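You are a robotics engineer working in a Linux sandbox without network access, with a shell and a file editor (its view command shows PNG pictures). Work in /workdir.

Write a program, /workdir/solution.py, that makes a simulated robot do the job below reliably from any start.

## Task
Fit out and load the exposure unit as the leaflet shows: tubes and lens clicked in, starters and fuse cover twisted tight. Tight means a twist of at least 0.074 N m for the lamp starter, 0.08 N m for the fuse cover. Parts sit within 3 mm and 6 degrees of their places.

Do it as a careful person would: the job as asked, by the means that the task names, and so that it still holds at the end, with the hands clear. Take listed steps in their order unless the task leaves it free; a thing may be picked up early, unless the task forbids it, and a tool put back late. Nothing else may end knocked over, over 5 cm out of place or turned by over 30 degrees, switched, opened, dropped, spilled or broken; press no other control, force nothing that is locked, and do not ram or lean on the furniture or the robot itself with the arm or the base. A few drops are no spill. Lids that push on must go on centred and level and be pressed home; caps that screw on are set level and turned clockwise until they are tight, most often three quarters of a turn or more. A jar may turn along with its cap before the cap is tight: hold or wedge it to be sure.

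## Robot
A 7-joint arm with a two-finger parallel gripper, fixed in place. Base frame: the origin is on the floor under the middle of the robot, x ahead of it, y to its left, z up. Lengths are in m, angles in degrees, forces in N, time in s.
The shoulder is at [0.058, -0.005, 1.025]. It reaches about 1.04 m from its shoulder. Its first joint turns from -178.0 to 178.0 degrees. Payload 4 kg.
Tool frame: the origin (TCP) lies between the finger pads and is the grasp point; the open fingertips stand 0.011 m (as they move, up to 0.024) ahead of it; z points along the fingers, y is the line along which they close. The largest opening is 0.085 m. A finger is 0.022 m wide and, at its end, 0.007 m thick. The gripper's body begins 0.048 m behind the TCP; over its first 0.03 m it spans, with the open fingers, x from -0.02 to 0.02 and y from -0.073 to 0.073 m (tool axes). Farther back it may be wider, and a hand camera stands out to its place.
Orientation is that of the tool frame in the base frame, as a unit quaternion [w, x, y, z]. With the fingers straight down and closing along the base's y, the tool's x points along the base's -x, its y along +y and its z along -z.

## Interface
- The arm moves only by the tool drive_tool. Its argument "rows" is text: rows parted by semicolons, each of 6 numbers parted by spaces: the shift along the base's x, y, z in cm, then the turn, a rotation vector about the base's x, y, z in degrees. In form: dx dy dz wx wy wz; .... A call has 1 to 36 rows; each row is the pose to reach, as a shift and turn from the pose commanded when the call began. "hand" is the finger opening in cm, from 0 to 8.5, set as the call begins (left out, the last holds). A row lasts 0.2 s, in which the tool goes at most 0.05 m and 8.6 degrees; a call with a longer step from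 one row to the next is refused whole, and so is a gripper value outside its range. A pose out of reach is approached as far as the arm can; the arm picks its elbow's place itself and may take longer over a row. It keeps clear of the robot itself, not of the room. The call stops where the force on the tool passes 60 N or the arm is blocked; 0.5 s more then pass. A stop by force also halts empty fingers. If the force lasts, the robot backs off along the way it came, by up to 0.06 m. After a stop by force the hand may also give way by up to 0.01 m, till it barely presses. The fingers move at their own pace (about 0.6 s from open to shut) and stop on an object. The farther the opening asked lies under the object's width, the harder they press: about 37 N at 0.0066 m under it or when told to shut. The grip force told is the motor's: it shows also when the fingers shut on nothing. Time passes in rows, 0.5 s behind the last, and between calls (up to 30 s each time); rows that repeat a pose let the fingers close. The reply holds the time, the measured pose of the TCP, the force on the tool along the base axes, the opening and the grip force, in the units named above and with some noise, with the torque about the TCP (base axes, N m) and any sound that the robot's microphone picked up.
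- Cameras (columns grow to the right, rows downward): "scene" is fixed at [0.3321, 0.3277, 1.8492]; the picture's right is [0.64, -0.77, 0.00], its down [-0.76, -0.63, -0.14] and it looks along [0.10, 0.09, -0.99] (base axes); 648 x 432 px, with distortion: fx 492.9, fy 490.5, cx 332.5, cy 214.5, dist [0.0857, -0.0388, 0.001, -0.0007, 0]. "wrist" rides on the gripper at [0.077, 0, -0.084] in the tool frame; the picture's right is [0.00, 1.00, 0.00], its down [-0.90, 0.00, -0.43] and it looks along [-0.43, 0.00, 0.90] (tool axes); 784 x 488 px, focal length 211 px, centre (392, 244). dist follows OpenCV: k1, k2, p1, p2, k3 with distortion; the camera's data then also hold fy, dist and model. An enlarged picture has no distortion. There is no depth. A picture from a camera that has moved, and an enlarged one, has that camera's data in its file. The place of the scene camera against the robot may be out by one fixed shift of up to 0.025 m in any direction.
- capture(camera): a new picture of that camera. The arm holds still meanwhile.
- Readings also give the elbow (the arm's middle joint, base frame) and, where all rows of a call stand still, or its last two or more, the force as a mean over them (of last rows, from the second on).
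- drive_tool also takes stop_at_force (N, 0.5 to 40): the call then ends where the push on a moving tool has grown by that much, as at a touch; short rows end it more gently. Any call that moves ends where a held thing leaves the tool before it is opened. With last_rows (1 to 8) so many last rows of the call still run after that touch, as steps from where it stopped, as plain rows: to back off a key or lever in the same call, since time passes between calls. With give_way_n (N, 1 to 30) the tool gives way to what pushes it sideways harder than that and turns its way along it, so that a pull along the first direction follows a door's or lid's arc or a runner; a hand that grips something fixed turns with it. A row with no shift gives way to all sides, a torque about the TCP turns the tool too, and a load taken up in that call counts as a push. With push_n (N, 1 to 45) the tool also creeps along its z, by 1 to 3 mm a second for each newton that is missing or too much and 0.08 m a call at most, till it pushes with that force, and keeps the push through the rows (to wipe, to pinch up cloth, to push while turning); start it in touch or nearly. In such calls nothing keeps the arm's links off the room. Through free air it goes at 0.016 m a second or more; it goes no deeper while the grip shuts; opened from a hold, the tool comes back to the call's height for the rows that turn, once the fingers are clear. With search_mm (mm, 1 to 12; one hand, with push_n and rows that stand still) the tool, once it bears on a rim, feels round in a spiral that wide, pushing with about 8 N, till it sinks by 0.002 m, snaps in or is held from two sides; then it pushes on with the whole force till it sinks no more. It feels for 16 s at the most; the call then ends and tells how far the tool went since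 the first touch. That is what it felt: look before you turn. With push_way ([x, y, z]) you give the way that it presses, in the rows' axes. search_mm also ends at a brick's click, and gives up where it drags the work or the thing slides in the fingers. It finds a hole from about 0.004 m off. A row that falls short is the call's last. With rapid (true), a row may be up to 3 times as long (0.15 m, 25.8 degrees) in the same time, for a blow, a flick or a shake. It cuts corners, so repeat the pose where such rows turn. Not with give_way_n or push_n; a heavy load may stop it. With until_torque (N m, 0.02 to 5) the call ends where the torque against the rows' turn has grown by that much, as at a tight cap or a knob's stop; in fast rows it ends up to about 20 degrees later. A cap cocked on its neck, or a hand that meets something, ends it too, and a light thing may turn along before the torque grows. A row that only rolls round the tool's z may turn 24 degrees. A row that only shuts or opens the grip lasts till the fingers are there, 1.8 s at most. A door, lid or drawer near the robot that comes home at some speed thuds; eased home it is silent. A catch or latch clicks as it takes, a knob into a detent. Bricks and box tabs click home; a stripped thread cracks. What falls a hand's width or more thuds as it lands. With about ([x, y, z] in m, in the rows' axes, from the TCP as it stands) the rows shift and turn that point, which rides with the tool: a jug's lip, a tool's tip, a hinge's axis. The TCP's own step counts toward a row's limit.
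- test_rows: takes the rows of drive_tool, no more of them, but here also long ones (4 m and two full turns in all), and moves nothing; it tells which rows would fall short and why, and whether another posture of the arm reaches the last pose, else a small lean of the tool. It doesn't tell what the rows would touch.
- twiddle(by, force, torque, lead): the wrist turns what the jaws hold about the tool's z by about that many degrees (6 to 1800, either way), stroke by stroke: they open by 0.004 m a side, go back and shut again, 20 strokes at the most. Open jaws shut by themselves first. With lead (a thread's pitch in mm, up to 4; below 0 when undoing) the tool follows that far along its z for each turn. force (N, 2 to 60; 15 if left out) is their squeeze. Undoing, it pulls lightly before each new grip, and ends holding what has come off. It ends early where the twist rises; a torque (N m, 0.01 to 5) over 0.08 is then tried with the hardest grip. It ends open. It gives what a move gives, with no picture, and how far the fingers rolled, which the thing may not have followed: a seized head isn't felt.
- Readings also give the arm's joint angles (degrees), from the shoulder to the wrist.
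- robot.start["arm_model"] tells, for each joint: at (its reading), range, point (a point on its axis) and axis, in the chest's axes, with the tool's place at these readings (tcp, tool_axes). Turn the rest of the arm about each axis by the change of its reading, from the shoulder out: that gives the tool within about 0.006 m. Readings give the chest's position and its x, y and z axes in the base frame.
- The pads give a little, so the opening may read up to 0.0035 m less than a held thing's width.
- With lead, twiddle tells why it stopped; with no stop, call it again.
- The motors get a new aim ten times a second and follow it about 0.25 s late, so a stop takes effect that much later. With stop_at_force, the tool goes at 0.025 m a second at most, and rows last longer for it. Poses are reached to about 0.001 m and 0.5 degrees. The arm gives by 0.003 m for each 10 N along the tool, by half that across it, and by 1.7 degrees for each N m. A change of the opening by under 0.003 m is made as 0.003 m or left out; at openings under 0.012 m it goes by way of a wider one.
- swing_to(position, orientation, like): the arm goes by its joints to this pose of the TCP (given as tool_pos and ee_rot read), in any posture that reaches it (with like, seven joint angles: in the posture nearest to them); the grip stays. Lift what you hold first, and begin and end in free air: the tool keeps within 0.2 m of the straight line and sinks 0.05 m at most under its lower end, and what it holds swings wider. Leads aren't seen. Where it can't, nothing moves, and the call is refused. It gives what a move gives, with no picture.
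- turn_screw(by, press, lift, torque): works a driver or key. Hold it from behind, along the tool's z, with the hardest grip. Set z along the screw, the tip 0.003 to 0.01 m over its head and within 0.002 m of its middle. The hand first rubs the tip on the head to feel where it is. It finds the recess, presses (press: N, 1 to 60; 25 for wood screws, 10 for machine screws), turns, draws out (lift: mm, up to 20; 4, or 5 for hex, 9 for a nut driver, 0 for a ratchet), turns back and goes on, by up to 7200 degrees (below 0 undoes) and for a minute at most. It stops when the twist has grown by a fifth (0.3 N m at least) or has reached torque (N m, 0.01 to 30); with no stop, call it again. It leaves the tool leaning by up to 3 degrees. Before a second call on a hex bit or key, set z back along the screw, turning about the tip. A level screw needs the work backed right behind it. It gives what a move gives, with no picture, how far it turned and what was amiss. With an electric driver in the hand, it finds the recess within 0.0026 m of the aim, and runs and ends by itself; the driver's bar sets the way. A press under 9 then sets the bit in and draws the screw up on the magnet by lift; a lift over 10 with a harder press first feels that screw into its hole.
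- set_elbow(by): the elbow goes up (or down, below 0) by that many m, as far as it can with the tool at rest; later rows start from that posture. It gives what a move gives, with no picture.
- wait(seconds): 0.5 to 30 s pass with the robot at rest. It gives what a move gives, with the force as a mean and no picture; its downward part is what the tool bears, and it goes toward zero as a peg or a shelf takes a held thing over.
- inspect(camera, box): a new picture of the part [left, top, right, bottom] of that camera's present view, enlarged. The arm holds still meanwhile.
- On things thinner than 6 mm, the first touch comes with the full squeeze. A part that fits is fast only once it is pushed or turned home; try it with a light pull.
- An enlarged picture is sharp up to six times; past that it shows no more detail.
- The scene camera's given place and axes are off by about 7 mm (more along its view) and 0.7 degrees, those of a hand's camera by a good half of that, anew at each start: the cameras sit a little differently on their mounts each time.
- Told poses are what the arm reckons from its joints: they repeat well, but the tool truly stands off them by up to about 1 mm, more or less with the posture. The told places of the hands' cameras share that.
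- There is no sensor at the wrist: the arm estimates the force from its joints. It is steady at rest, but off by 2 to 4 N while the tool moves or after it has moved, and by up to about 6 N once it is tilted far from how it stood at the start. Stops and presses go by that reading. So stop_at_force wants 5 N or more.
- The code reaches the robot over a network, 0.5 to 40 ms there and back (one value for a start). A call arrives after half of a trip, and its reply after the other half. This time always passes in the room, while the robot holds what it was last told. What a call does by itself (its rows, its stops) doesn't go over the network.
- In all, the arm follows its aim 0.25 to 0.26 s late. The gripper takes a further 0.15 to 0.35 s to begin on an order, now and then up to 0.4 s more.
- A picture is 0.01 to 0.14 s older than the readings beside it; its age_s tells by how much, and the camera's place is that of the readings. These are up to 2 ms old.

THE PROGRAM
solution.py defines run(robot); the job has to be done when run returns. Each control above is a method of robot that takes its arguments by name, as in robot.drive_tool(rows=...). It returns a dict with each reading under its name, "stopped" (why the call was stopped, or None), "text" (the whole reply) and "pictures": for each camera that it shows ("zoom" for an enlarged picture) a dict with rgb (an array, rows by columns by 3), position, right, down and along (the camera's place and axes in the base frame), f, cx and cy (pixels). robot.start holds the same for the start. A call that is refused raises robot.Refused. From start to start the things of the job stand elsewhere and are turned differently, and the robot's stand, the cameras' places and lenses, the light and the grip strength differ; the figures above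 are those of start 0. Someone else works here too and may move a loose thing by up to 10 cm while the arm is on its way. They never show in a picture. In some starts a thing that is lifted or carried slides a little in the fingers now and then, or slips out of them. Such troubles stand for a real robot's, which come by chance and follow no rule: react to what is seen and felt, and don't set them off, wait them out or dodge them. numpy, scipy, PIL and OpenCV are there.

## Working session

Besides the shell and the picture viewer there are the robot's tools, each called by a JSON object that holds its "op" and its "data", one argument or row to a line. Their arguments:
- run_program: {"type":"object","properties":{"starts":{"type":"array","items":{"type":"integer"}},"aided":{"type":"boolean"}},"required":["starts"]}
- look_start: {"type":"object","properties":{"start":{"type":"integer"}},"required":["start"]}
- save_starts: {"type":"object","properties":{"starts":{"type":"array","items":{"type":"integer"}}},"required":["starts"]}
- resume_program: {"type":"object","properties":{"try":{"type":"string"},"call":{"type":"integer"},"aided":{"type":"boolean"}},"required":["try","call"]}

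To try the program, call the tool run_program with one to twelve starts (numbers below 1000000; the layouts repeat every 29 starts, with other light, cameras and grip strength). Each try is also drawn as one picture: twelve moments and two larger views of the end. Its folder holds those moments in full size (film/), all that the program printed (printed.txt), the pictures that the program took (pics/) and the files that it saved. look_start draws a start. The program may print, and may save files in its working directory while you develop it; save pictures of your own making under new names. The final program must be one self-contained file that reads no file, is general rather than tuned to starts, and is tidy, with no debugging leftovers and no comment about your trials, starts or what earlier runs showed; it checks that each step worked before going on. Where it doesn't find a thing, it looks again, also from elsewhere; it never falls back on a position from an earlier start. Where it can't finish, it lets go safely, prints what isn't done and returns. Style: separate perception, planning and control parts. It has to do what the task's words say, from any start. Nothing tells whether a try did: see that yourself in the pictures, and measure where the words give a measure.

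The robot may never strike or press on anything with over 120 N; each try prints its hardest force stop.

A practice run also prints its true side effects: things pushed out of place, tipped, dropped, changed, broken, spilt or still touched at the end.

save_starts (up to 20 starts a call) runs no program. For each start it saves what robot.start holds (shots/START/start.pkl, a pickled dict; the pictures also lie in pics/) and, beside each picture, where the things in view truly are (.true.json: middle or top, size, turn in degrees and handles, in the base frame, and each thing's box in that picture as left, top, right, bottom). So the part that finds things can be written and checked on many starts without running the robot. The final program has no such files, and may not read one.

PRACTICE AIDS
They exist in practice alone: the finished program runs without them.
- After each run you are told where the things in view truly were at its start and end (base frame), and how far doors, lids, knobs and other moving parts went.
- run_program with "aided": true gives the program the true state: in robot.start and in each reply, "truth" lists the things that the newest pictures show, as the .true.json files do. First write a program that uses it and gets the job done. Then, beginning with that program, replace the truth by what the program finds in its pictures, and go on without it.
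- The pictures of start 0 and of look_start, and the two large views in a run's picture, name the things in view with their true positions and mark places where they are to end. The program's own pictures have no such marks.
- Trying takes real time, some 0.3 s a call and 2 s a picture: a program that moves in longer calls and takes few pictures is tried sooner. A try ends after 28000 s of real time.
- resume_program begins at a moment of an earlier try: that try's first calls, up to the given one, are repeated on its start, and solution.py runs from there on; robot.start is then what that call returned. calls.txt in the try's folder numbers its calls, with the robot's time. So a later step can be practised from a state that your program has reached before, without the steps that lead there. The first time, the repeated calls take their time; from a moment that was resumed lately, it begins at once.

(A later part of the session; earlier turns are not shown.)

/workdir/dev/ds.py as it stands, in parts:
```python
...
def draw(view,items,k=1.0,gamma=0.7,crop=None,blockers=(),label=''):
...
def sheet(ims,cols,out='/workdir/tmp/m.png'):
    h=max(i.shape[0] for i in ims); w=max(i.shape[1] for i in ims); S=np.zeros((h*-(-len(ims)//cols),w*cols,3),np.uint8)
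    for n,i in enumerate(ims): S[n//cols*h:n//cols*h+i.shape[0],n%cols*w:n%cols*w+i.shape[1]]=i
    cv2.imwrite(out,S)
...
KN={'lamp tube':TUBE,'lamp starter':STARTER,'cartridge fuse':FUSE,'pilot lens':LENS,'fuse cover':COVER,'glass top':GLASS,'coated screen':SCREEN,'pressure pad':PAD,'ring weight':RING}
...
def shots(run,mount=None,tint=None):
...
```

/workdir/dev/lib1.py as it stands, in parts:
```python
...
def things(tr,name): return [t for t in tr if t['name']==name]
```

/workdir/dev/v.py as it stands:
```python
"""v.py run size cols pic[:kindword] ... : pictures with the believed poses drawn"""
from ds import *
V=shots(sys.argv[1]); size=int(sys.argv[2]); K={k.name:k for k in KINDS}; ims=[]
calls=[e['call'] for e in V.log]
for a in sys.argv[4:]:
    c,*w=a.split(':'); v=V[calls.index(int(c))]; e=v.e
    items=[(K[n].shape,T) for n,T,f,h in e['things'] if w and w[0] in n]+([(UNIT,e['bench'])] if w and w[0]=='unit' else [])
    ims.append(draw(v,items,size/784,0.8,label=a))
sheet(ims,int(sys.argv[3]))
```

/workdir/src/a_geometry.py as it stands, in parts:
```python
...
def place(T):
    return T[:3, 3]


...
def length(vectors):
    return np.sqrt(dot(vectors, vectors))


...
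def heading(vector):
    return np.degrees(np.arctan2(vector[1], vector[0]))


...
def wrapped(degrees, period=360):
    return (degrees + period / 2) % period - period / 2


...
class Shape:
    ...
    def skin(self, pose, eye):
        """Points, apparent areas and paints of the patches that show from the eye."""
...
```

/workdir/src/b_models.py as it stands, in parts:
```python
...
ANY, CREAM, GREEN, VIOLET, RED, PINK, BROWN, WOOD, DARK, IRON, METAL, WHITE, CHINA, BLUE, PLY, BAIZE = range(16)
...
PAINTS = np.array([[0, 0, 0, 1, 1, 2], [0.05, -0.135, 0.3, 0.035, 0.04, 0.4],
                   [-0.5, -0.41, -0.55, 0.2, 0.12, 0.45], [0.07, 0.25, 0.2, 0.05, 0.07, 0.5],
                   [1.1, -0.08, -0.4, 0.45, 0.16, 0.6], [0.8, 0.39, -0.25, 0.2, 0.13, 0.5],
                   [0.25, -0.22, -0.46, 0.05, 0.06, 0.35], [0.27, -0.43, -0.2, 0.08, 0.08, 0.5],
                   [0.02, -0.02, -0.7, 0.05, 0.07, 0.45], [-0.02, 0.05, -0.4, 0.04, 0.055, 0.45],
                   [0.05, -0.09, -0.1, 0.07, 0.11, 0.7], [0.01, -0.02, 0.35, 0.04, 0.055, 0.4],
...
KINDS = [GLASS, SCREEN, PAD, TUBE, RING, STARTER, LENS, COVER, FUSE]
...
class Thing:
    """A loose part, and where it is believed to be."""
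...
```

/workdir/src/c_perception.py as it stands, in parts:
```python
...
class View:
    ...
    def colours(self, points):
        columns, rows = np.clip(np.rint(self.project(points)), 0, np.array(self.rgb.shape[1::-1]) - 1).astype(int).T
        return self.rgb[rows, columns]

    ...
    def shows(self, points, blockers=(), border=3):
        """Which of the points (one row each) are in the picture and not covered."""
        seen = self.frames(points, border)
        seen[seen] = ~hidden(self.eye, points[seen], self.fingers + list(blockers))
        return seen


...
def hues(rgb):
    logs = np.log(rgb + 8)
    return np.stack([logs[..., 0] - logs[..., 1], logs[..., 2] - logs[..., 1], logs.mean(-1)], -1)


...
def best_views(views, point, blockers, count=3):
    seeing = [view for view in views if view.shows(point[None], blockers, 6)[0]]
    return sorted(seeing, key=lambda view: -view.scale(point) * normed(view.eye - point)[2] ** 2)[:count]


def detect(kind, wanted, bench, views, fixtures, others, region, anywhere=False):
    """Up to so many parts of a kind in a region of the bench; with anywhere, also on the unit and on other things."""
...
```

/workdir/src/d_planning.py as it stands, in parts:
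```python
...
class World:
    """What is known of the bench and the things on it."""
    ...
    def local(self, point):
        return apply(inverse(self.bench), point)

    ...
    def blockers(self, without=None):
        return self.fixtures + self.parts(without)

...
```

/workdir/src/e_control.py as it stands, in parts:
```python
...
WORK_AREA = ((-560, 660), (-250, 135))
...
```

View /workdir/tmp/m.png

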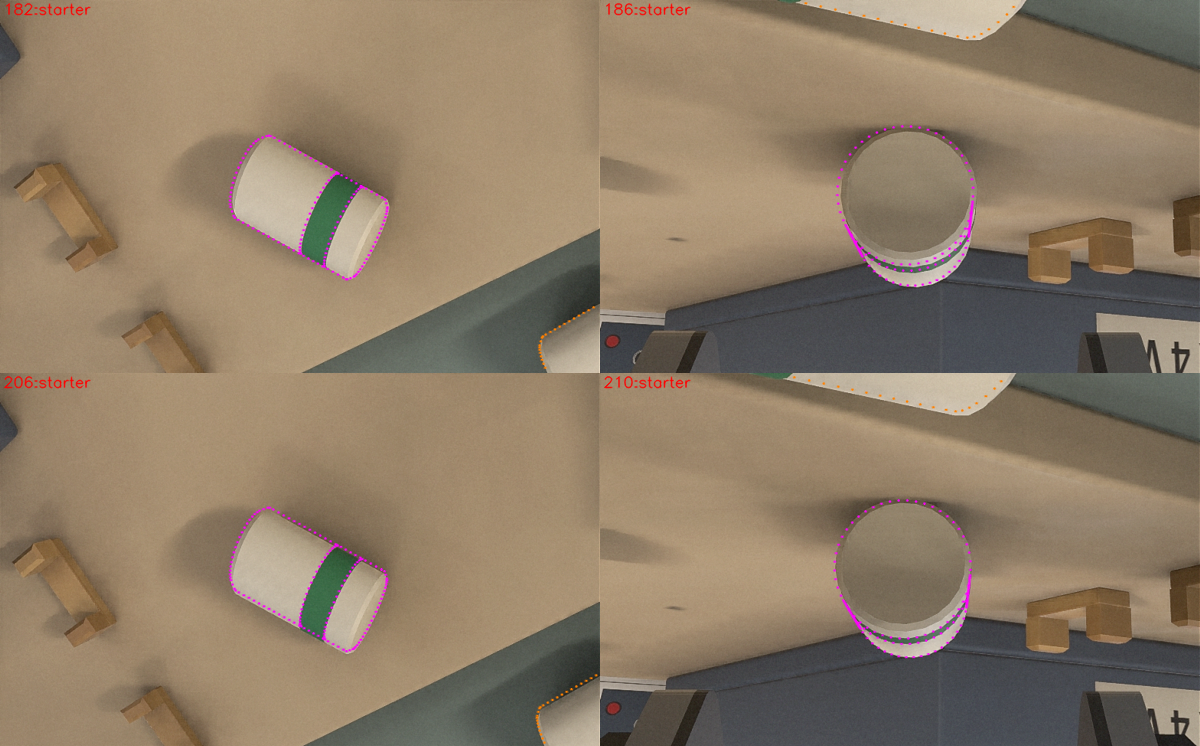

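```bash
cd /workdir; f(){ N=1 W=175 dev/L $1 $2 $3 | grep -v '<[^s]\|<screen\|seat \[\|^#[0-9]* <\|survey\|unit' ; }; f 020_start1 150 250; W=175 dev/L 020_start1 160 164;  W=175 dev/L 020_start1 187 190; cd dev; python v.py 020_start1 600 2 158:starter 160:starter 184:starter 186:starter
```

```text
#152 * SEAT lamp starter 4
#158 * examined <starter [448.7 -47.6 11.4] ax [0.76 -0.65 0.01] s0.92 err [-1.8 -2.3 0.2] true tilt 90 yaw 50> <starter [450.4 -46. 11.4] ax [0.76 -0.65 0.01] s0.90 err [-0.2
#158 * move lamp starter cost 3.2 tilt 15->0 goal [355. -39. 11.] stage grip [19.3 0. 10.] q7 79->-65
#160 * stand-off [0.27 0.1 0.19 0.12 0.02 0.03] 0.98
#163 * SETBACK the fingers did not close on the lamp starter
#184 * examined <starter [400.1 -19.7 11.6] ax [0.93 -0.36 0.01] s0.92 err [-0.7 0. -0.5] true tilt 90 yaw 69> <starter [400.2 -19.9 12.2] ax [0.93 -0.36 0.01] s0.84 err [-0.6
#184 * move lamp starter cost 8.4 tilt 32->59 goal [414. -15. 17.] stage grip [20.5 0. 10.7] q7 -54->-120
#186 * stand-off [0.09 -0.19 -0.11 -0.18 -0.09 -0.08] 0.96
#189 * SETBACK something is in the way to the lamp starter
#210 * examined <starter [400. -19.6 11.9] ax [0.93 -0.36 0.] s0.91 err [-0.7 0. -0.2] true tilt 90 yaw 69> <starter [400.2 -19.7 11.5] ax [0.93 -0.36 0.01] s0.86 err [-0.5 -0
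#210 * move lamp starter cost 3.4 tilt 15->0 goal [355. -27. 11.] stage grip [19.3 0. 10.] q7 99->-65
#212 * stand-off [0.61 0.1 0.3 0.07 0.03 0.28] 0.98
#215 * SETBACK something is in the way to the lamp starter
#236 * examined <starter [400.1 -19.3 10.5] ax [0.93 -0.36 0.] s0.90 err [-0.7 0.3 -1.6] true tilt 90 yaw 69> <starter [400.3 -19.6 11.7] ax [0.93 -0.36 0.01] s0.96 err [-0.5 
#236 * move lamp starter cost 10.8 tilt 32->59 goal [260. -111. 17.] stage grip [20.5 0. 16.7] q7 -55->136
#238 * stand-off [-0.12 -0.11 0.03 -0.07 -0.04 0.04] 0.94
#244 * in hand [0.1 -0.3 0.08 0.16 0.39 0.01] 0.87 <starter [259.7 -110.5 56.] ax [0.01 0.01 1.] s1.00 err [-0.3 0.1 -0.] true tilt 1 yaw -151>
#246 * in hand [-0.06 0.39 -0.06 -0.24 -0.06 -0.02] 0.91 <starter [260. -110.2 31.4] ax [-0. 0. 1.] s1.00 err [0.1 0.4 0.4] true tilt 1 yaw -151>
#160 pic 51
* stand-off [0.27 0.1 0.19 0.12 0.02 0.03] 0.98
#161 t266 [448.1 -62.8 66.4] F [-0.8 -0.4 1.5] T [0.09, -0.07, 0.04] w39.7 g0 [6 61 -20 54 24 54 69]
#162 t270 [454.6 -55.9 30.4] F [-2.1 -1. 1.] T [0.4, -0.19, 0.22] w39.7 g0 [6 65 -19 52 25 52 70]
#163 t271 [454.7 -56.1 30.4] F [-2.1 -1. 0.8] T [0.38, -0.19, 0.22] w0.0 g30 [6 65 -19 52 25 52 70]
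* SETBACK the fingers did not close on the lamp starter
#164 t272 [454.7 -56. 30.4] F [-2.1 -1. 0.8] T [0.38, -0.19, 0.22] w9.9 g0 [6 65 -19 52 25 52 70]
#187 t310 [422.5 -42.9 62.3] F [-0.4 0.4 1.2] T [-0.17, -0.14, -0.12] w34.6 g0 [2 73 3 32 -37 78 -54]
#188 t314 [411.1 -29.7 37.4] F [-0.5 -0.2 -0.3] T [0.12, 0.01, 0.06] w34.6 g0 [3 74 3 32 -37 75 -54] stopped in row 13: FORCE; the commanded pose now lies on the row's line, a
#189 t315 [410. -29.8 35.8] F [-1.2 -2.7 4.5] T [0.29, -0.01, -0.03] w34.6 g0 [4 75 3 31 -37 75 -54]
* SETBACK something is in the way to the lamp starter
#190 t316 [410.1 -29.9 36.] F [-0.2 -1. -0.2] T [0.24, 0.0, 0.0] w43.2 g0 [4 75 3 32 -37 75 -54]
```

View /workdir/tmp/m.png

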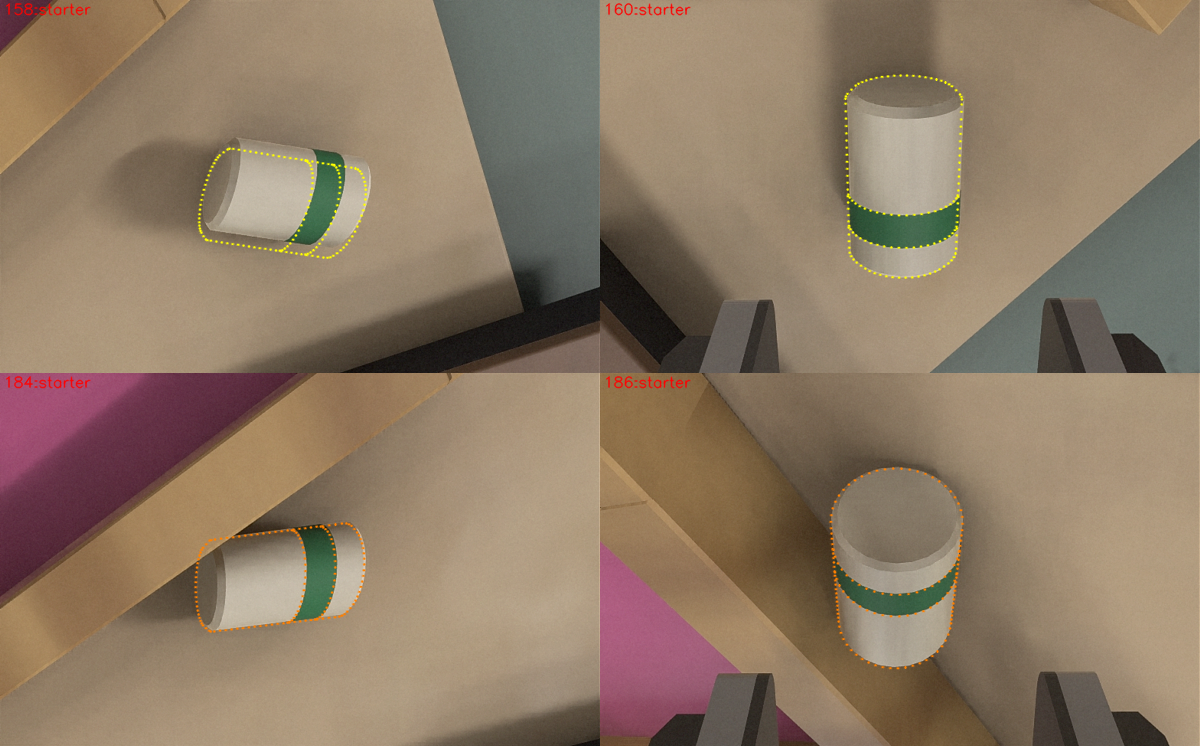

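```bash
cd /workdir; N=1 W=175 dev/L 020_start1 0 250 | grep '<screen\|survey\|unit check'; W=175 dev/L 020_start1 212 216; cd dev;  python v.py 020_start1 600 2 186:screen 212:screen
```

```text
#43 * survey 
#170 * unit checked [-0.45 0.12 -0.07] 0.76 1
#178 * survey 
#196 * unit checked [-0.1 -0.24 0.03] 0.76 1
#204 * survey 
#222 * unit checked [0.04 0.18 -0.04] 0.78 1
#230 * survey 
#230 <screen [366. 78.7 13.] ax 0.1/8.4 s0.87 err [-0.3 -0.1 -1.2] true tilt 0 yaw 98>
#212 pic 71
* stand-off [0.61 0.1 0.3 0.07 0.03 0.28] 0.98
#213 t352 [405. -35.2 67.4] F [-0.6 -0.9 0.4] T [0.34, 0.01, 0.02] w45.1 g0 [11 60 -12 54 11 53 93]
#214 t355 [407.3 -29.3 40.9] F [-1.7 0.3 -0.4] T [0.26, -0.06, -0.05] w45.1 g0 [11 63 -12 52 12 51 93] stopped in row 12: FORCE; the commanded pose now lies on the row's line,
#215 t356 [407.5 -28.2 41.1] F [-2.6 -1. 3.] T [0.17, -0.03, -0.05] w45.1 g0 [11 63 -12 53 12 50 93] stopped in row 4: FORCE; the commanded pose now lies on the row's line, as
* SETBACK something is in the way to the lamp starter
#216 t357 [407.1 -28.8 40.2] F [-1.2 -0.5 0.1] T [0.2, -0.08, -0.1] w54.4 g0 [11 63 -12 53 12 50 93]
```

```bash
cd /workdir; N=1 W=130 dev/L 020_start1 0 44; for s in 2 4 6 7 8 14 19; do echo $s $(N=1 dev/L 020_start$s 0 60 | awk '/survey/{n++} n==1&&/^#[0-9]+ </{print $2}' | sort | uniq -c | tr -d '<\n'); done; sed -n '/^def shots/,/^def [a-z]/p' dev/ds.py | head -30; grep -n 'class Shots' -A22 dev/ds.py
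```

```text
#5 * bench [494.1 517.3 755.] yaw -44.68 0.60
#19 * calibrated [497.9 514.4 751.] yaw -44.83 [-2.31 -0.35 6.27 0.03 -0.03 0.28] [0.73 0.77 0.72 0.81 0.84 0.82]
#43 * survey 
#43 <top [-254.1 14. 16.2] ax 0.0/-0.1 s0.92 err [-0.7 0. -0.7] true tilt 0 yaw -0>
#43 <pad [461.9 -164.9 37.] ax 0.1/-12.6 s0.90 err [-0.4 0.8 -1.] true tilt 0 yaw -103>
#43 <tube [135.9 -139.4 12.2] ax [1. -0. -0.01] s0.90 err [-0.5 0.5 -0.8] true tilt 4 yaw -0>
#43 <tube [-279.6 -120. 7.7] ax [-0.98 0.21 -0.] s0.90 err [-1. -0.4 -1.1] true tilt 0 yaw 168>
#43 <tube [-34.2 -186.1 12.4] ax [1. -0. 0.01] s0.90 err [-0.8 -0. -0.4] true tilt 4 yaw -0>
#43 <tube [135.6 -186.5 11.9] ax [1. -0. 0.01] s0.88 err [-0.7 0.1 -1.] true tilt 4 yaw -0>
#43 <weight [-275.4 -195.3 8.] ax [-0. -0. 1.] s0.93 err [-0.1 -0.1 -0.7] true tilt 0 yaw -175>
#43 <weight [-351.5 -198.3 8.] ax [-0. -0. 1.] s0.91 err [-0.5 -1.1 -0.7] true tilt 0 yaw -89>
#43 <starter [448.8 -47. 11.4] ax [0.76 -0.65 0.01] s0.92 err [-0.4 0.5 -0.7] true tilt 90 yaw 76>
#43 <starter [270.2 -242.6 -1.5] ax [-0.99 0.14 -0.] s0.88 err [0.5 0.2 -0.4] true tilt 90 yaw -98>
#43 <starter [325.8 -125.9 10.5] ax [-0.75 0.66 0.] s0.87 err [-0.8 -0.2 -1.5] true tilt 90 yaw 29>
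#43 <starter [235.6 -46.3 10.5] ax [0.66 -0.75 -0.] s0.85 err [-0.8 -0.2 -1.5] true tilt 90 yaw 92>
#43 <lens [-215.3 -205.5 10.] ax [-0. -0. 1.] s0.86 err [-0.8 -0.2 -0.8] true tilt 0 yaw 178>
#43 <cover [-142.3 -191.6 15.] ax [-0. -0. 1.] s0.76 err [0. -0.2 -0.8] true tilt 0 yaw -124>
#43 <fuse [-161.3 -143.4 19.] ax [-0. -0. 1.] s0.79 err [-0.8 -0.1 -0.8] true tilt 0 yaw -117>
#43 * SEAT lamp tube 0
2 1 cover 1 lens 1 pad 1 screen 4 starter 1 top 4 tube 2 weight
4 1 cover 1 fuse 1 lens 1 pad 1 screen 4 starter 1 top 4 tube 2 weight
6 1 cover 1 fuse 1 lens 1 pad 1 screen 4 starter 1 top 4 tube 2 weight
7 1 cover 1 fuse 1 lens 1 pad 1 screen 4 starter 1 top 4 tube 2 weight
8 1 cover 1 fuse 1 lens 1 pad 1 screen 4 starter 1 top 4 tube 2 weight
14 1 cover 1 fuse 1 lens 1 pad 1 screen 4 starter 1 top 4 tube 2 weight
19 1 cover 1 fuse 1 lens 1 pad 1 screen 4 starter 1 top 4 tube 2 weight
def shots(run,mount=None,tint=None):
    d=glob.glob('/workdir/runs/'+run)[0]; L=pickle.load(open(d+'/shots.pkl','rb')); fs=sorted(glob.glob(d+'/pics/*_zoom.png'),key=lambda f:(int(os.path.basename(f).split('_')[0]),f)); assert len(L)==len(fs),(len(L),len(fs))
    class Lazy:
        def __len__(s): return len(L)
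        log=L; files=fs
        def __getitem__(s,k):
            if isinstance(k,slice): return [s[i] for i in range(len(L))[k]]
            e=L[k]; v=View.of(pic(fs[k]),e['mount'] if mount is None else mount,[x.grown(1) for x in moved(finger_solids(e['opening'])+HAND_BODY[:2],e['tool'])],e['tint'] if tint is None else tint); v.e=e; return v
    return Lazy()
def run_truth(V):
```

```bash
cd /workdir/dev; export OMP_NUM_THREADS=1; cat > t14.py <<'E'
"""t14.py run from to kind : replay a survey for a kind"""
from ds import *
import ds
V=shots(sys.argv[1]); a,b=map(int,sys.argv[2:4]); K={k.name:k for k in KINDS}; kind=[k for k in KINDS if sys.argv[4] in k.name][0]
idx=[i for i,e in enumerate(V.log) if a<=e['call']<=b]; views=[V[i] for i in idx]; e=V.log[idx[-1]+1]; w=World(e['bench']); B=w.bench
w.things=[Thing(K[n],T) for n,T,f,_ in e['things'] if KINDS.index(K[n])<KINDS.index(kind)]
ds.DEBUG=lambda k,seed,r: print(seed.round(),[(round(float(s),2),w.local(place(T)).round(),round(wrapped(heading(T[:3,0])-heading(B[:3,0]),90))) for s,T in r])
for t in detect(kind,kind.count,B,views,w.fixtures,w.things,WORK_AREA,len(sys.argv)>5): print('found',w.local(place(t.pose)),t.score)
tr={tuple(t['centre']):t for i in idx for t in V.log[i]['truth'] if KN.get(t['name']) is kind}
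for c in tr: print('true',w.local(np.array(c)*1000))
c=np.array(list(tr)[0])*1000
sheet([draw(v,[],600/784,0.8,label=str(v.e['call'])) for v in best_views(views,c,w.fixtures,4)],2)
E
python t14.py 020_start1 20 43 screen;  python t14.py 020_start2 20 43 fuse | tail -12; N=1 ./L 020_start2 40 50 | grep -c survey
```

```text
[344.   6.   2.] [(0.27, array([369.,  52.,  13.]), -5), (0.27, array([363.,  52.,  13.]), 20), (0.27, array([375.,  52.,  13.]), 5)]
[344.   6.   2.] [(0.13, array([370.,  53.,  11.]), -4), (0.13, array([362.,  52.,  13.]), 18), (0.2, array([372.,  55.,  10.]), 6)]
[256. 130. -10.] [(0.2, array([302.,  84.,  13.]), 40), (0.19, array([302.,  90.,  13.]), 35), (0.19, array([293.,  84.,  13.]), -25)]
[256. 130. -10.] []
[464.  38.   2.] [(0.2, array([418.,  75.,  13.]), -15), (0.2, array([418.,  75.,  13.]), -20), (0.2, array([418.,  84.,  13.]), -25)]
[464.  38.   2.] []
true [366.85  73.66  14.17]
[-158. -230.    8.] [(0.65, array([-161., -230.,    1.]), -34), (0.64, array([-161., -227.,    1.]), -34), (0.59, array([-163., -228.,    1.]), -34)]
[-158. -230.    8.] [(0.83, array([-161., -229.,    0.]), -9), (0.65, array([-161., -226.,    1.]), -6), (0.69, array([-161., -229.,    2.]), 5)]
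found [-161.41 -229.16    0.3 ] 0.7604449733714327
true [-161.35 -229.4     1.82]
1
```

View /workdir/tmp/m.png

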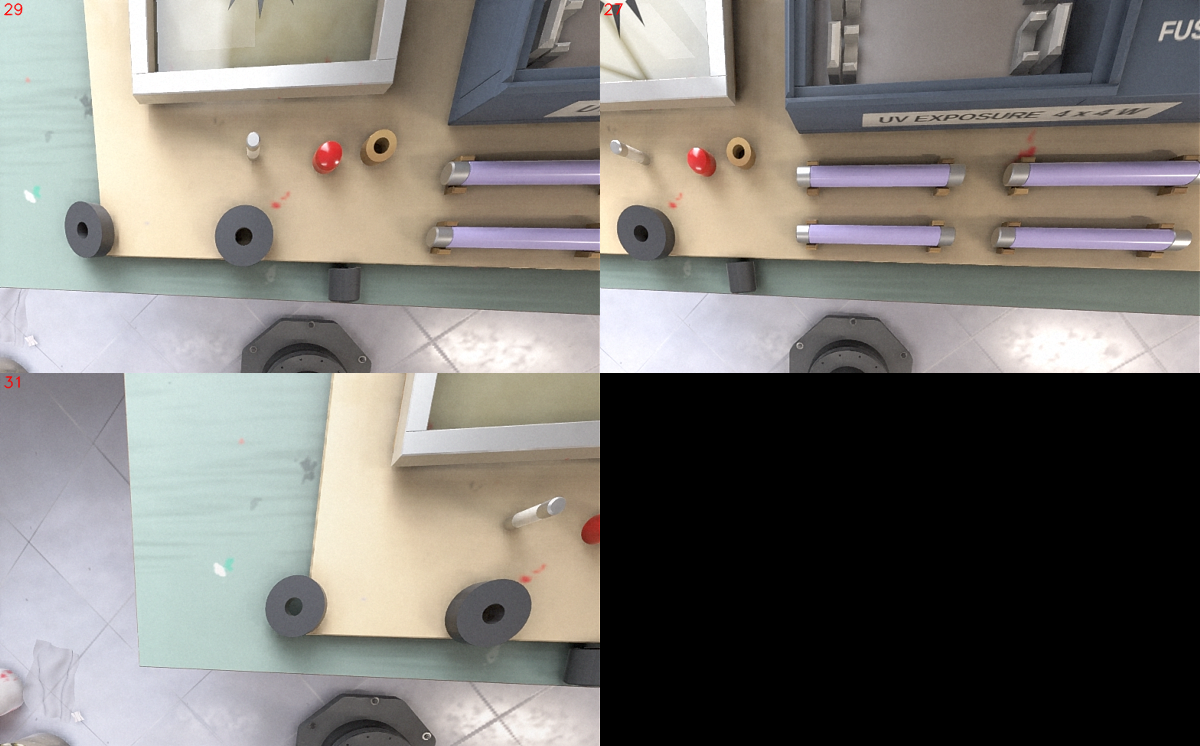

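```bash
cd /workdir/dev; N=1 W=130 ./L 020_start2 0 60 | grep -i 'fuse\|survey'; grep -n -A17 survey ../runs/020_start2/log.txt | sed -n 14,19p | cut -c1-150
```

```text
#43 * survey 
60-   <starter [ 312.2 -239.6   -1.5] ax [0.99 0.12 0.  ] s0.84 err [ 0.5  0.2 -0.4] true tilt 90 yaw -83>
61-   <lens [-192.5 -125.5   10. ] ax [-0. -0.  1.] s0.85 err [-1.  -0.1 -0.9] true tilt 0 yaw 111>
62-   <cover [-161.4 -229.2    0.3] ax [ 0.09 -0.99  0.07] s0.76 err [-0.1  0.2 -1.5] true tilt 88 yaw -175>
63-* [20] SEAT lamp tube 0
64-      #44 t90 [ -42.2 -307.5  146.7] F [0.1 0.6 0.8] T [-0.06, -0.08, 0.03] w85.2 g0 [ 25  10 -22 130  -8  32  10]
--
```

```bash
cd /workdir/dev; export OMP_NUM_THREADS=1; sed -i 's/if sys.argv\[4\] in k.name/if k.name.endswith(sys.argv[4])/' t14.py; python t14.py 020_start2 20 43 fuse | cut -c1-150| tail -24; python t14.py 020_start1 20 43 screen >/dev/null; python v.py 020_start1 300 4 21 23 25 27 29 31 33 35 37 39 41 43
```

```text
[ 656. -246.   25.] [(0.33, array([ 663., -254.,   -0.]), 0), (0.33, array([ 659., -254.,   -1.]), 0), (0.32, array([ 662., -255.,   -7.]), 0)]
[ 642. -246.   25.] [(0.57, array([ 658., -256.,   -7.]), -34), (0.57, array([ 658., -254.,   -1.]), 0), (0.55, array([ 658., -254.,   -1.]), 0)]
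[ 642. -246.   25.] [(0.31, array([ 657., -255.,   -7.]), 0), (0.33, array([ 658., -254.,   -1.]), 0), (0.3, array([ 658., -254.,   -1.]), 0)]
[ 530. -250.   10.] [(0.58, array([ 520., -255.,   -7.]), -34), (0.56, array([ 522., -255.,   -1.]), 0), (0.55, array([ 522., -255.,   -1.]), 0)]
[ 530. -250.   10.] [(0.32, array([ 520., -255.,   -7.]), 0), (0.31, array([ 522., -254.,   -1.]), 0), (0.32, array([ 522., -254.,   -1.]), -1)]
[ 240. -250.   10.] [(0.56, array([ 238., -255.,   -7.]), -34), (0.54, array([ 250., -253.,   -1.]), 0), (0.53, array([ 235., -255.,   -1.]), 0)]
[ 240. -250.   10.] [(0.31, array([ 239., -254.,   -7.]), 0), (0.32, array([ 250., -253.,   -1.]), 0), (0.29, array([ 235., -253.,   -1.]), 0)]
[ 512. -250.   10.] [(0.57, array([ 520., -256.,   -7.]), -34), (0.57, array([ 522., -255.,   -1.]), 0), (0.56, array([ 522., -255.,   -1.]), 0)]
[ 512. -250.   10.] [(0.32, array([ 520., -255.,   -7.]), 0), (0.31, array([ 522., -254.,   -0.]), 0), (0.32, array([ 521., -254.,   -1.]), -1)]
[ 626. -250.   25.] [(0.56, array([ 642., -256.,   -7.]), -34), (0.55, array([ 640., -255.,   -1.]), 0), (0.55, array([ 642., -255.,   -1.]), 0)]
[ 626. -250.   25.] [(0.29, array([ 642., -255.,   -7.]), 0), (0.26, array([ 640., -254.,   -1.]), 0), (0.3, array([ 642., -254.,   -1.]), 0)]
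[ 608. -250.   25.] [(0.53, array([ 614., -255.,   -1.]), 0), (0.52, array([ 622., -255.,   -1.]), 0), (0.52, array([ 624., -256.,   -7.]), -34)]
[ 608. -250.   25.] [(0.29, array([ 614., -254.,   -1.]), -1), (0.32, array([ 622., -254.,   -1.]), 0), (0.31, array([ 625., -255.,   -7.]), 0)]
[ 496. -250.   10.] [(0.56, array([ 510., -256.,   -7.]), -34), (0.55, array([ 507., -255.,   -1.]), 0), (0.54, array([ 506., -255.,   -1.]), 0)]
[ 496. -250.   10.] [(0.32, array([ 510., -255.,   -7.]), 0), (0.33, array([ 508., -254.,    0.]), 0), (0.33, array([ 505., -254.,   -1.]), 0)]
[ 386. -250.   10.] [(0.56, array([ 381., -255.,   -7.]), -34), (0.55, array([ 376., -255.,   -1.]), 0), (0.54, array([ 376., -255.,   -1.]), 0)]
[ 386. -250.   10.] [(0.29, array([ 382., -255.,   -7.]), 0), (0.3, array([ 376., -254.,    0.]), 0), (0.3, array([ 377., -254.,   -0.]), 1)]
[ 572. -246.   25.] [(0.54, array([ 577., -256.,   -1.]), 0), (0.54, array([ 578., -256.,   -7.]), -34), (0.52, array([ 566., -254.,   -1.]), 0)]
[ 572. -246.   25.] [(0.31, array([ 577., -254.,   -1.]), 0), (0.31, array([ 579., -255.,   -7.]), 0), (0.28, array([ 566., -254.,    0.]), -1)]
[ 554. -250.   10.] [(0.56, array([ 541., -255.,   -7.]), -34), (0.56, array([ 538., -255.,   -1.]), 0), (0.55, array([ 538., -255.,   -1.]), 0)]
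[ 554. -250.   10.] [(0.33, array([ 543., -255.,   -7.]), 0), (0.31, array([ 538., -254.,   -1.]), 0), (0.31, array([ 539., -254.,    0.]), 0)]
[220. 134.  25.] [(0.63, array([233., 147.,  -7.]), -34), (0.58, array([228., 150.,  -7.]), -34), (0.57, array([233., 145.,  -1.]), 0)]
[220. 134.  25.] [(0.41, array([234., 146.,  -6.]), -7), (0.27, array([230., 151.,  -7.]), 18), (0.4, array([233., 145.,  -2.]), 2)]
true [-253.01 -120.29   19.84]
```

View /workdir/tmp/m.png

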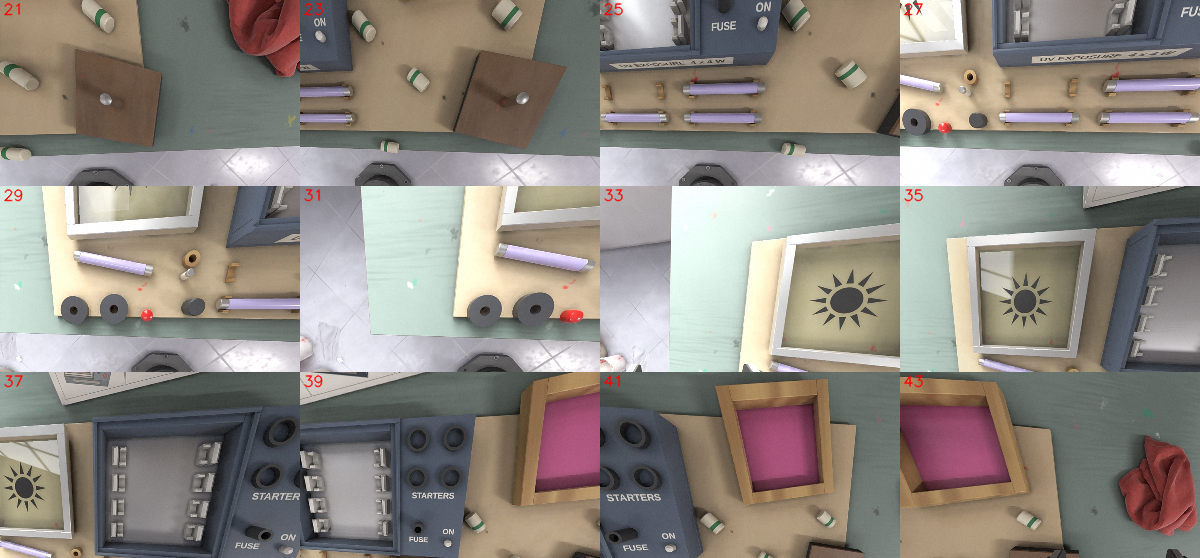

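```bash
cd /workdir/dev; export OMP_NUM_THREADS=1; cat r5.sh; cat > t15.py <<'E'
"""paint statistics on believed (examined or surveyed) parts"""
from ds import *
K={k.name:k for k in KINDS}; names='ANY CREAM GREEN VIOLET RED PINK BROWN WOOD DARK IRON METAL WHITE CHINA BLUE PLY BAIZE'.split(); R={}
for run in sorted(glob.glob('/workdir/runs/'+sys.argv[1])):
  V=shots(os.path.basename(run)); idx=[i for i,e in enumerate(V.log) if not e['things'] and i>7]; views=[V[i] for i in idx]
  w=World(V.log[idx[-1]+1]['bench']); seen=[]
  for e in V.log[idx[-1]+1:]:
    for n,T,f,h in e['things']:
      if sum(t.kind is K[n] for t in w.things)<K[n].count and not any(length(place(t.pose)-place(T))<15 for t in w.things): w.things.append(Thing(K[n],T))
  for t in w.things:
    C={}
    for v in best_views(views,place(t.pose),w.blockers(t)):
      P,a,p=t.kind.shape.skin(t.pose,v.eye); s=v.shows(P,w.blockers(t))
      for q in set(p[s]): C.setdefault(q,[]).append(hues(v.colours(P[s&(p==q)]))-v.tint)
    for q,c in C.items(): R.setdefault((t.kind.name,q),[]).append(np.median(np.vstack(c),0))
for (n,q),r in R.items():
    r=np.array(r); print(n[-8:],names[q],len(r),'min',r.min(0),'max',r.max(0),'model',PAINTS[q])
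E
python t15.py '0[12][80]_start*' 2>&1 | tail -30
```

```text
cd /workdir/dev; export OMP_NUM_THREADS=1 OPENBLAS_NUM_THREADS=1; rm -f ../tmp/m.png ../tmp/m2.png
python u5.py 58 59 60 61 62 63 > ../tmp/o1 & O=/workdir/tmp/m2.png python u5.py 64 65 66 67 68 69 > ../tmp/o2; wait; cat ../tmp/o1 ../tmp/o2; python -c "
import cv2,numpy as np
cv2.imwrite('../tmp/m.png',np.vstack([i for i in (cv2.imread('../tmp/m.png'),cv2.imread('../tmp/m2.png')) if i is not None]))"
Traceback (most recent call last):
  File "/workdir/dev/t15.py", line 5, in <module>
    V=shots(os.path.basename(run)); idx=[i for i,e in enumerate(V.log) if not e['things'] and i>7]; views=[V[i] for i in idx]
  File "/workdir/dev/ds.py", line 72, in shots
    d=glob.glob('/workdir/runs/'+run)[0]; L=pickle.load(open(d+'/shots.pkl','rb')); fs=sorted(glob.glob(d+'/pics/*_zoom.png'),key=lambda f:(int(os.path.basename(f).split('_')[0]),f)); assert len(L)==len(fs),(len(L),len(fs))
                                                        ~~~~^^^^^^^^^^^^^^^^^^^^^
FileNotFoundError: [Errno 2] No such file or directory: '/workdir/runs/010_start0/shots.pkl'
```

```bash
cd /workdir/dev; export OMP_NUM_THREADS=1; sed -i "s#for run in sorted(glob.glob('/workdir/runs/'+sys.argv\[1\])):#for run in [r for a in sys.argv[1:] for r in sorted(glob.glob('/workdir/runs/'+a))]:#" t15.py; python t15.py '018_*' '020_*' '013_*' 2>&1 | tail -30; cat u5.py
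```

```text
Traceback (most recent call last):
  File "/workdir/dev/t15.py", line 6, in <module>
    w=World(V.log[idx[-1]+1]['bench']); seen=[]
            ~~~~~^^^^^^^^^^^
IndexError: list index out of range
import ds
from ds import *
if os.environ.get('V'): ds.DEBUG=lambda k,seed,fits: print('    ',k.name,seed,np.array([f[0] for f in fits]))
ims=[]
for s in map(int,sys.argv[1:]) if sys.argv[1:] else range(58,70):
    B,M,tint=pickle.load(open('/workdir/tmp/cal%d.pkl'%s,'rb')); V=shots('0*_start%d'%s,M,tint); sv=V[8:20]; tr=run_truth(V)
    things=[]; fx=World(B).fixtures; out=[]; t0=time.process_time()
    for k in KINDS:
        f=detect(k,k.count,B,sv,fx,things,WORK_AREA); things+=f; G=[t for t in tr if KN[t['name']] is k]; o=[]; hit=[]
        for th in f:
            t=min(G,key=lambda t:length(np.array(t['centre'])*1000-place(th.pose))); T=tpose(t); e=length((place(T)-place(th.pose)+Z*(-1-7.5*(k is GLASS and 0)))); hit.append(t if e<15 else None)
            a=abs(angle(th.pose[:3,2],Z)-t['tilt']) if k not in REVERSIBLE else 0
            o.append('%.2f'%th.score+('(%.0fmm %.0fd)'%(e,a) if e>3 or a>6 else ''))
            if e>3 or a>6 or th.score<0.6: ims.append(draw((best_views(sv,place(th.pose),[]) or sv)[0],[(k.shape,th.pose)],250,0.8,(place(th.pose),max(k.shape.radius*1.4,30)),label='%d %s %s'%(s,k.name[-5:],o[-1])))
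        for t in G:
            if t not in hit: ims.append(draw((best_views(sv,place(tpose(t)),[]) or sv)[0],[],250,0.8,(place(tpose(t)),max(k.shape.radius*1.4,30)),label='%d missed %s'%(s,k.name[-5:])))
        out.append(k.name.split()[-1][:5]+' '+' '.join(o)+' MISSING'*(k.count-len(f)))
    print(s,'%.0fs'%(time.process_time()-t0),' | '.join(out),flush=True)
if ims: sheet(ims[:18],6,os.environ.get('O','/workdir/tmp/m.png'))
```

```bash
cd /workdir/dev; export OMP_NUM_THREADS=1; python t15.py '018_*' '020_*' 2>&1 | tail -30
```

```text
lass top DARK 12 min [-0.02 -0.01 -0.87] max [ 0.02  0.05 -0.62] model [ 0.02 -0.02 -0.7   0.05  0.07  0.45]
lass top WHITE 12 min [-0.01 -0.03  0.28] max [0.01 0.   0.43] model [ 0.01 -0.02  0.35  0.04  0.05  0.4 ]
d screen PINK 12 min [ 0.77  0.38 -0.34] max [ 0.81  0.41 -0.19] model [ 0.8   0.39 -0.25  0.2   0.13  0.5 ]
d screen WOOD 12 min [ 0.27 -0.43 -0.32] max [ 0.29 -0.4  -0.19] model [ 0.27 -0.43 -0.2   0.08  0.08  0.5 ]
sure pad METAL 12 min [ 0.16 -0.24 -0.9 ] max [ 0.26 -0.11 -0.65] model [ 0.05 -0.09 -0.1   0.07  0.11  0.7 ]
sure pad BROWN 12 min [ 0.24 -0.24 -0.63] max [ 0.26 -0.21 -0.44] model [ 0.25 -0.22 -0.46  0.05  0.06  0.35]
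sure pad DARK 12 min [ 0.01 -0.11 -1.54] max [ 0.11  0.03 -1.01] model [ 0.02 -0.02 -0.7   0.05  0.07  0.45]
amp tube METAL 48 min [ 0.01 -0.07 -0.36] max [ 0.08 -0.01  0.36] model [ 0.05 -0.09 -0.1   0.07  0.11  0.7 ]
amp tube VIOLET 48 min [0.06 0.19 0.04] max [0.09 0.28 0.57] model [0.07 0.25 0.2  0.05 0.07 0.5 ]
g weight IRON 24 min [-0.05  0.02 -0.5 ] max [ 0.    0.08 -0.12] model [-0.02  0.05 -0.4   0.04  0.05  0.45]
 starter CREAM 48 min [ 0.04 -0.17  0.02] max [ 0.08 -0.13  0.4 ] model [ 0.05 -0.14  0.3   0.04  0.04  0.4 ]
 starter GREEN 48 min [-0.62 -0.51 -1.03] max [-0.14 -0.33 -0.42] model [-0.5  -0.41 -0.55  0.2   0.12  0.45]
lot lens RED 12 min [ 0.9  -0.21 -0.55] max [ 1.2  -0.05 -0.02] model [ 1.1  -0.08 -0.4   0.45  0.16  0.6 ]
se cover DARK 12 min [-0.03 -0.08 -0.66] max [ 0.05  0.04 -0.32] model [ 0.02 -0.02 -0.7   0.05  0.07  0.45]
fuse METAL 11 min [-0.01 -0.2  -0.41] max [ 0.11 -0.01  0.25] model [ 0.05 -0.09 -0.1   0.07  0.11  0.7 ]
fuse WHITE 9 min [-0.01 -0.02  0.07] max [0.01 0.01 0.64] model [ 0.01 -0.02  0.35  0.04  0.05  0.4 ]
fuse CHINA 11 min [ 0.   -0.14 -0.16] max [ 0.09 -0.03  0.59] model [ 0.05 -0.1   0.2   0.05  0.07  0.45]
```

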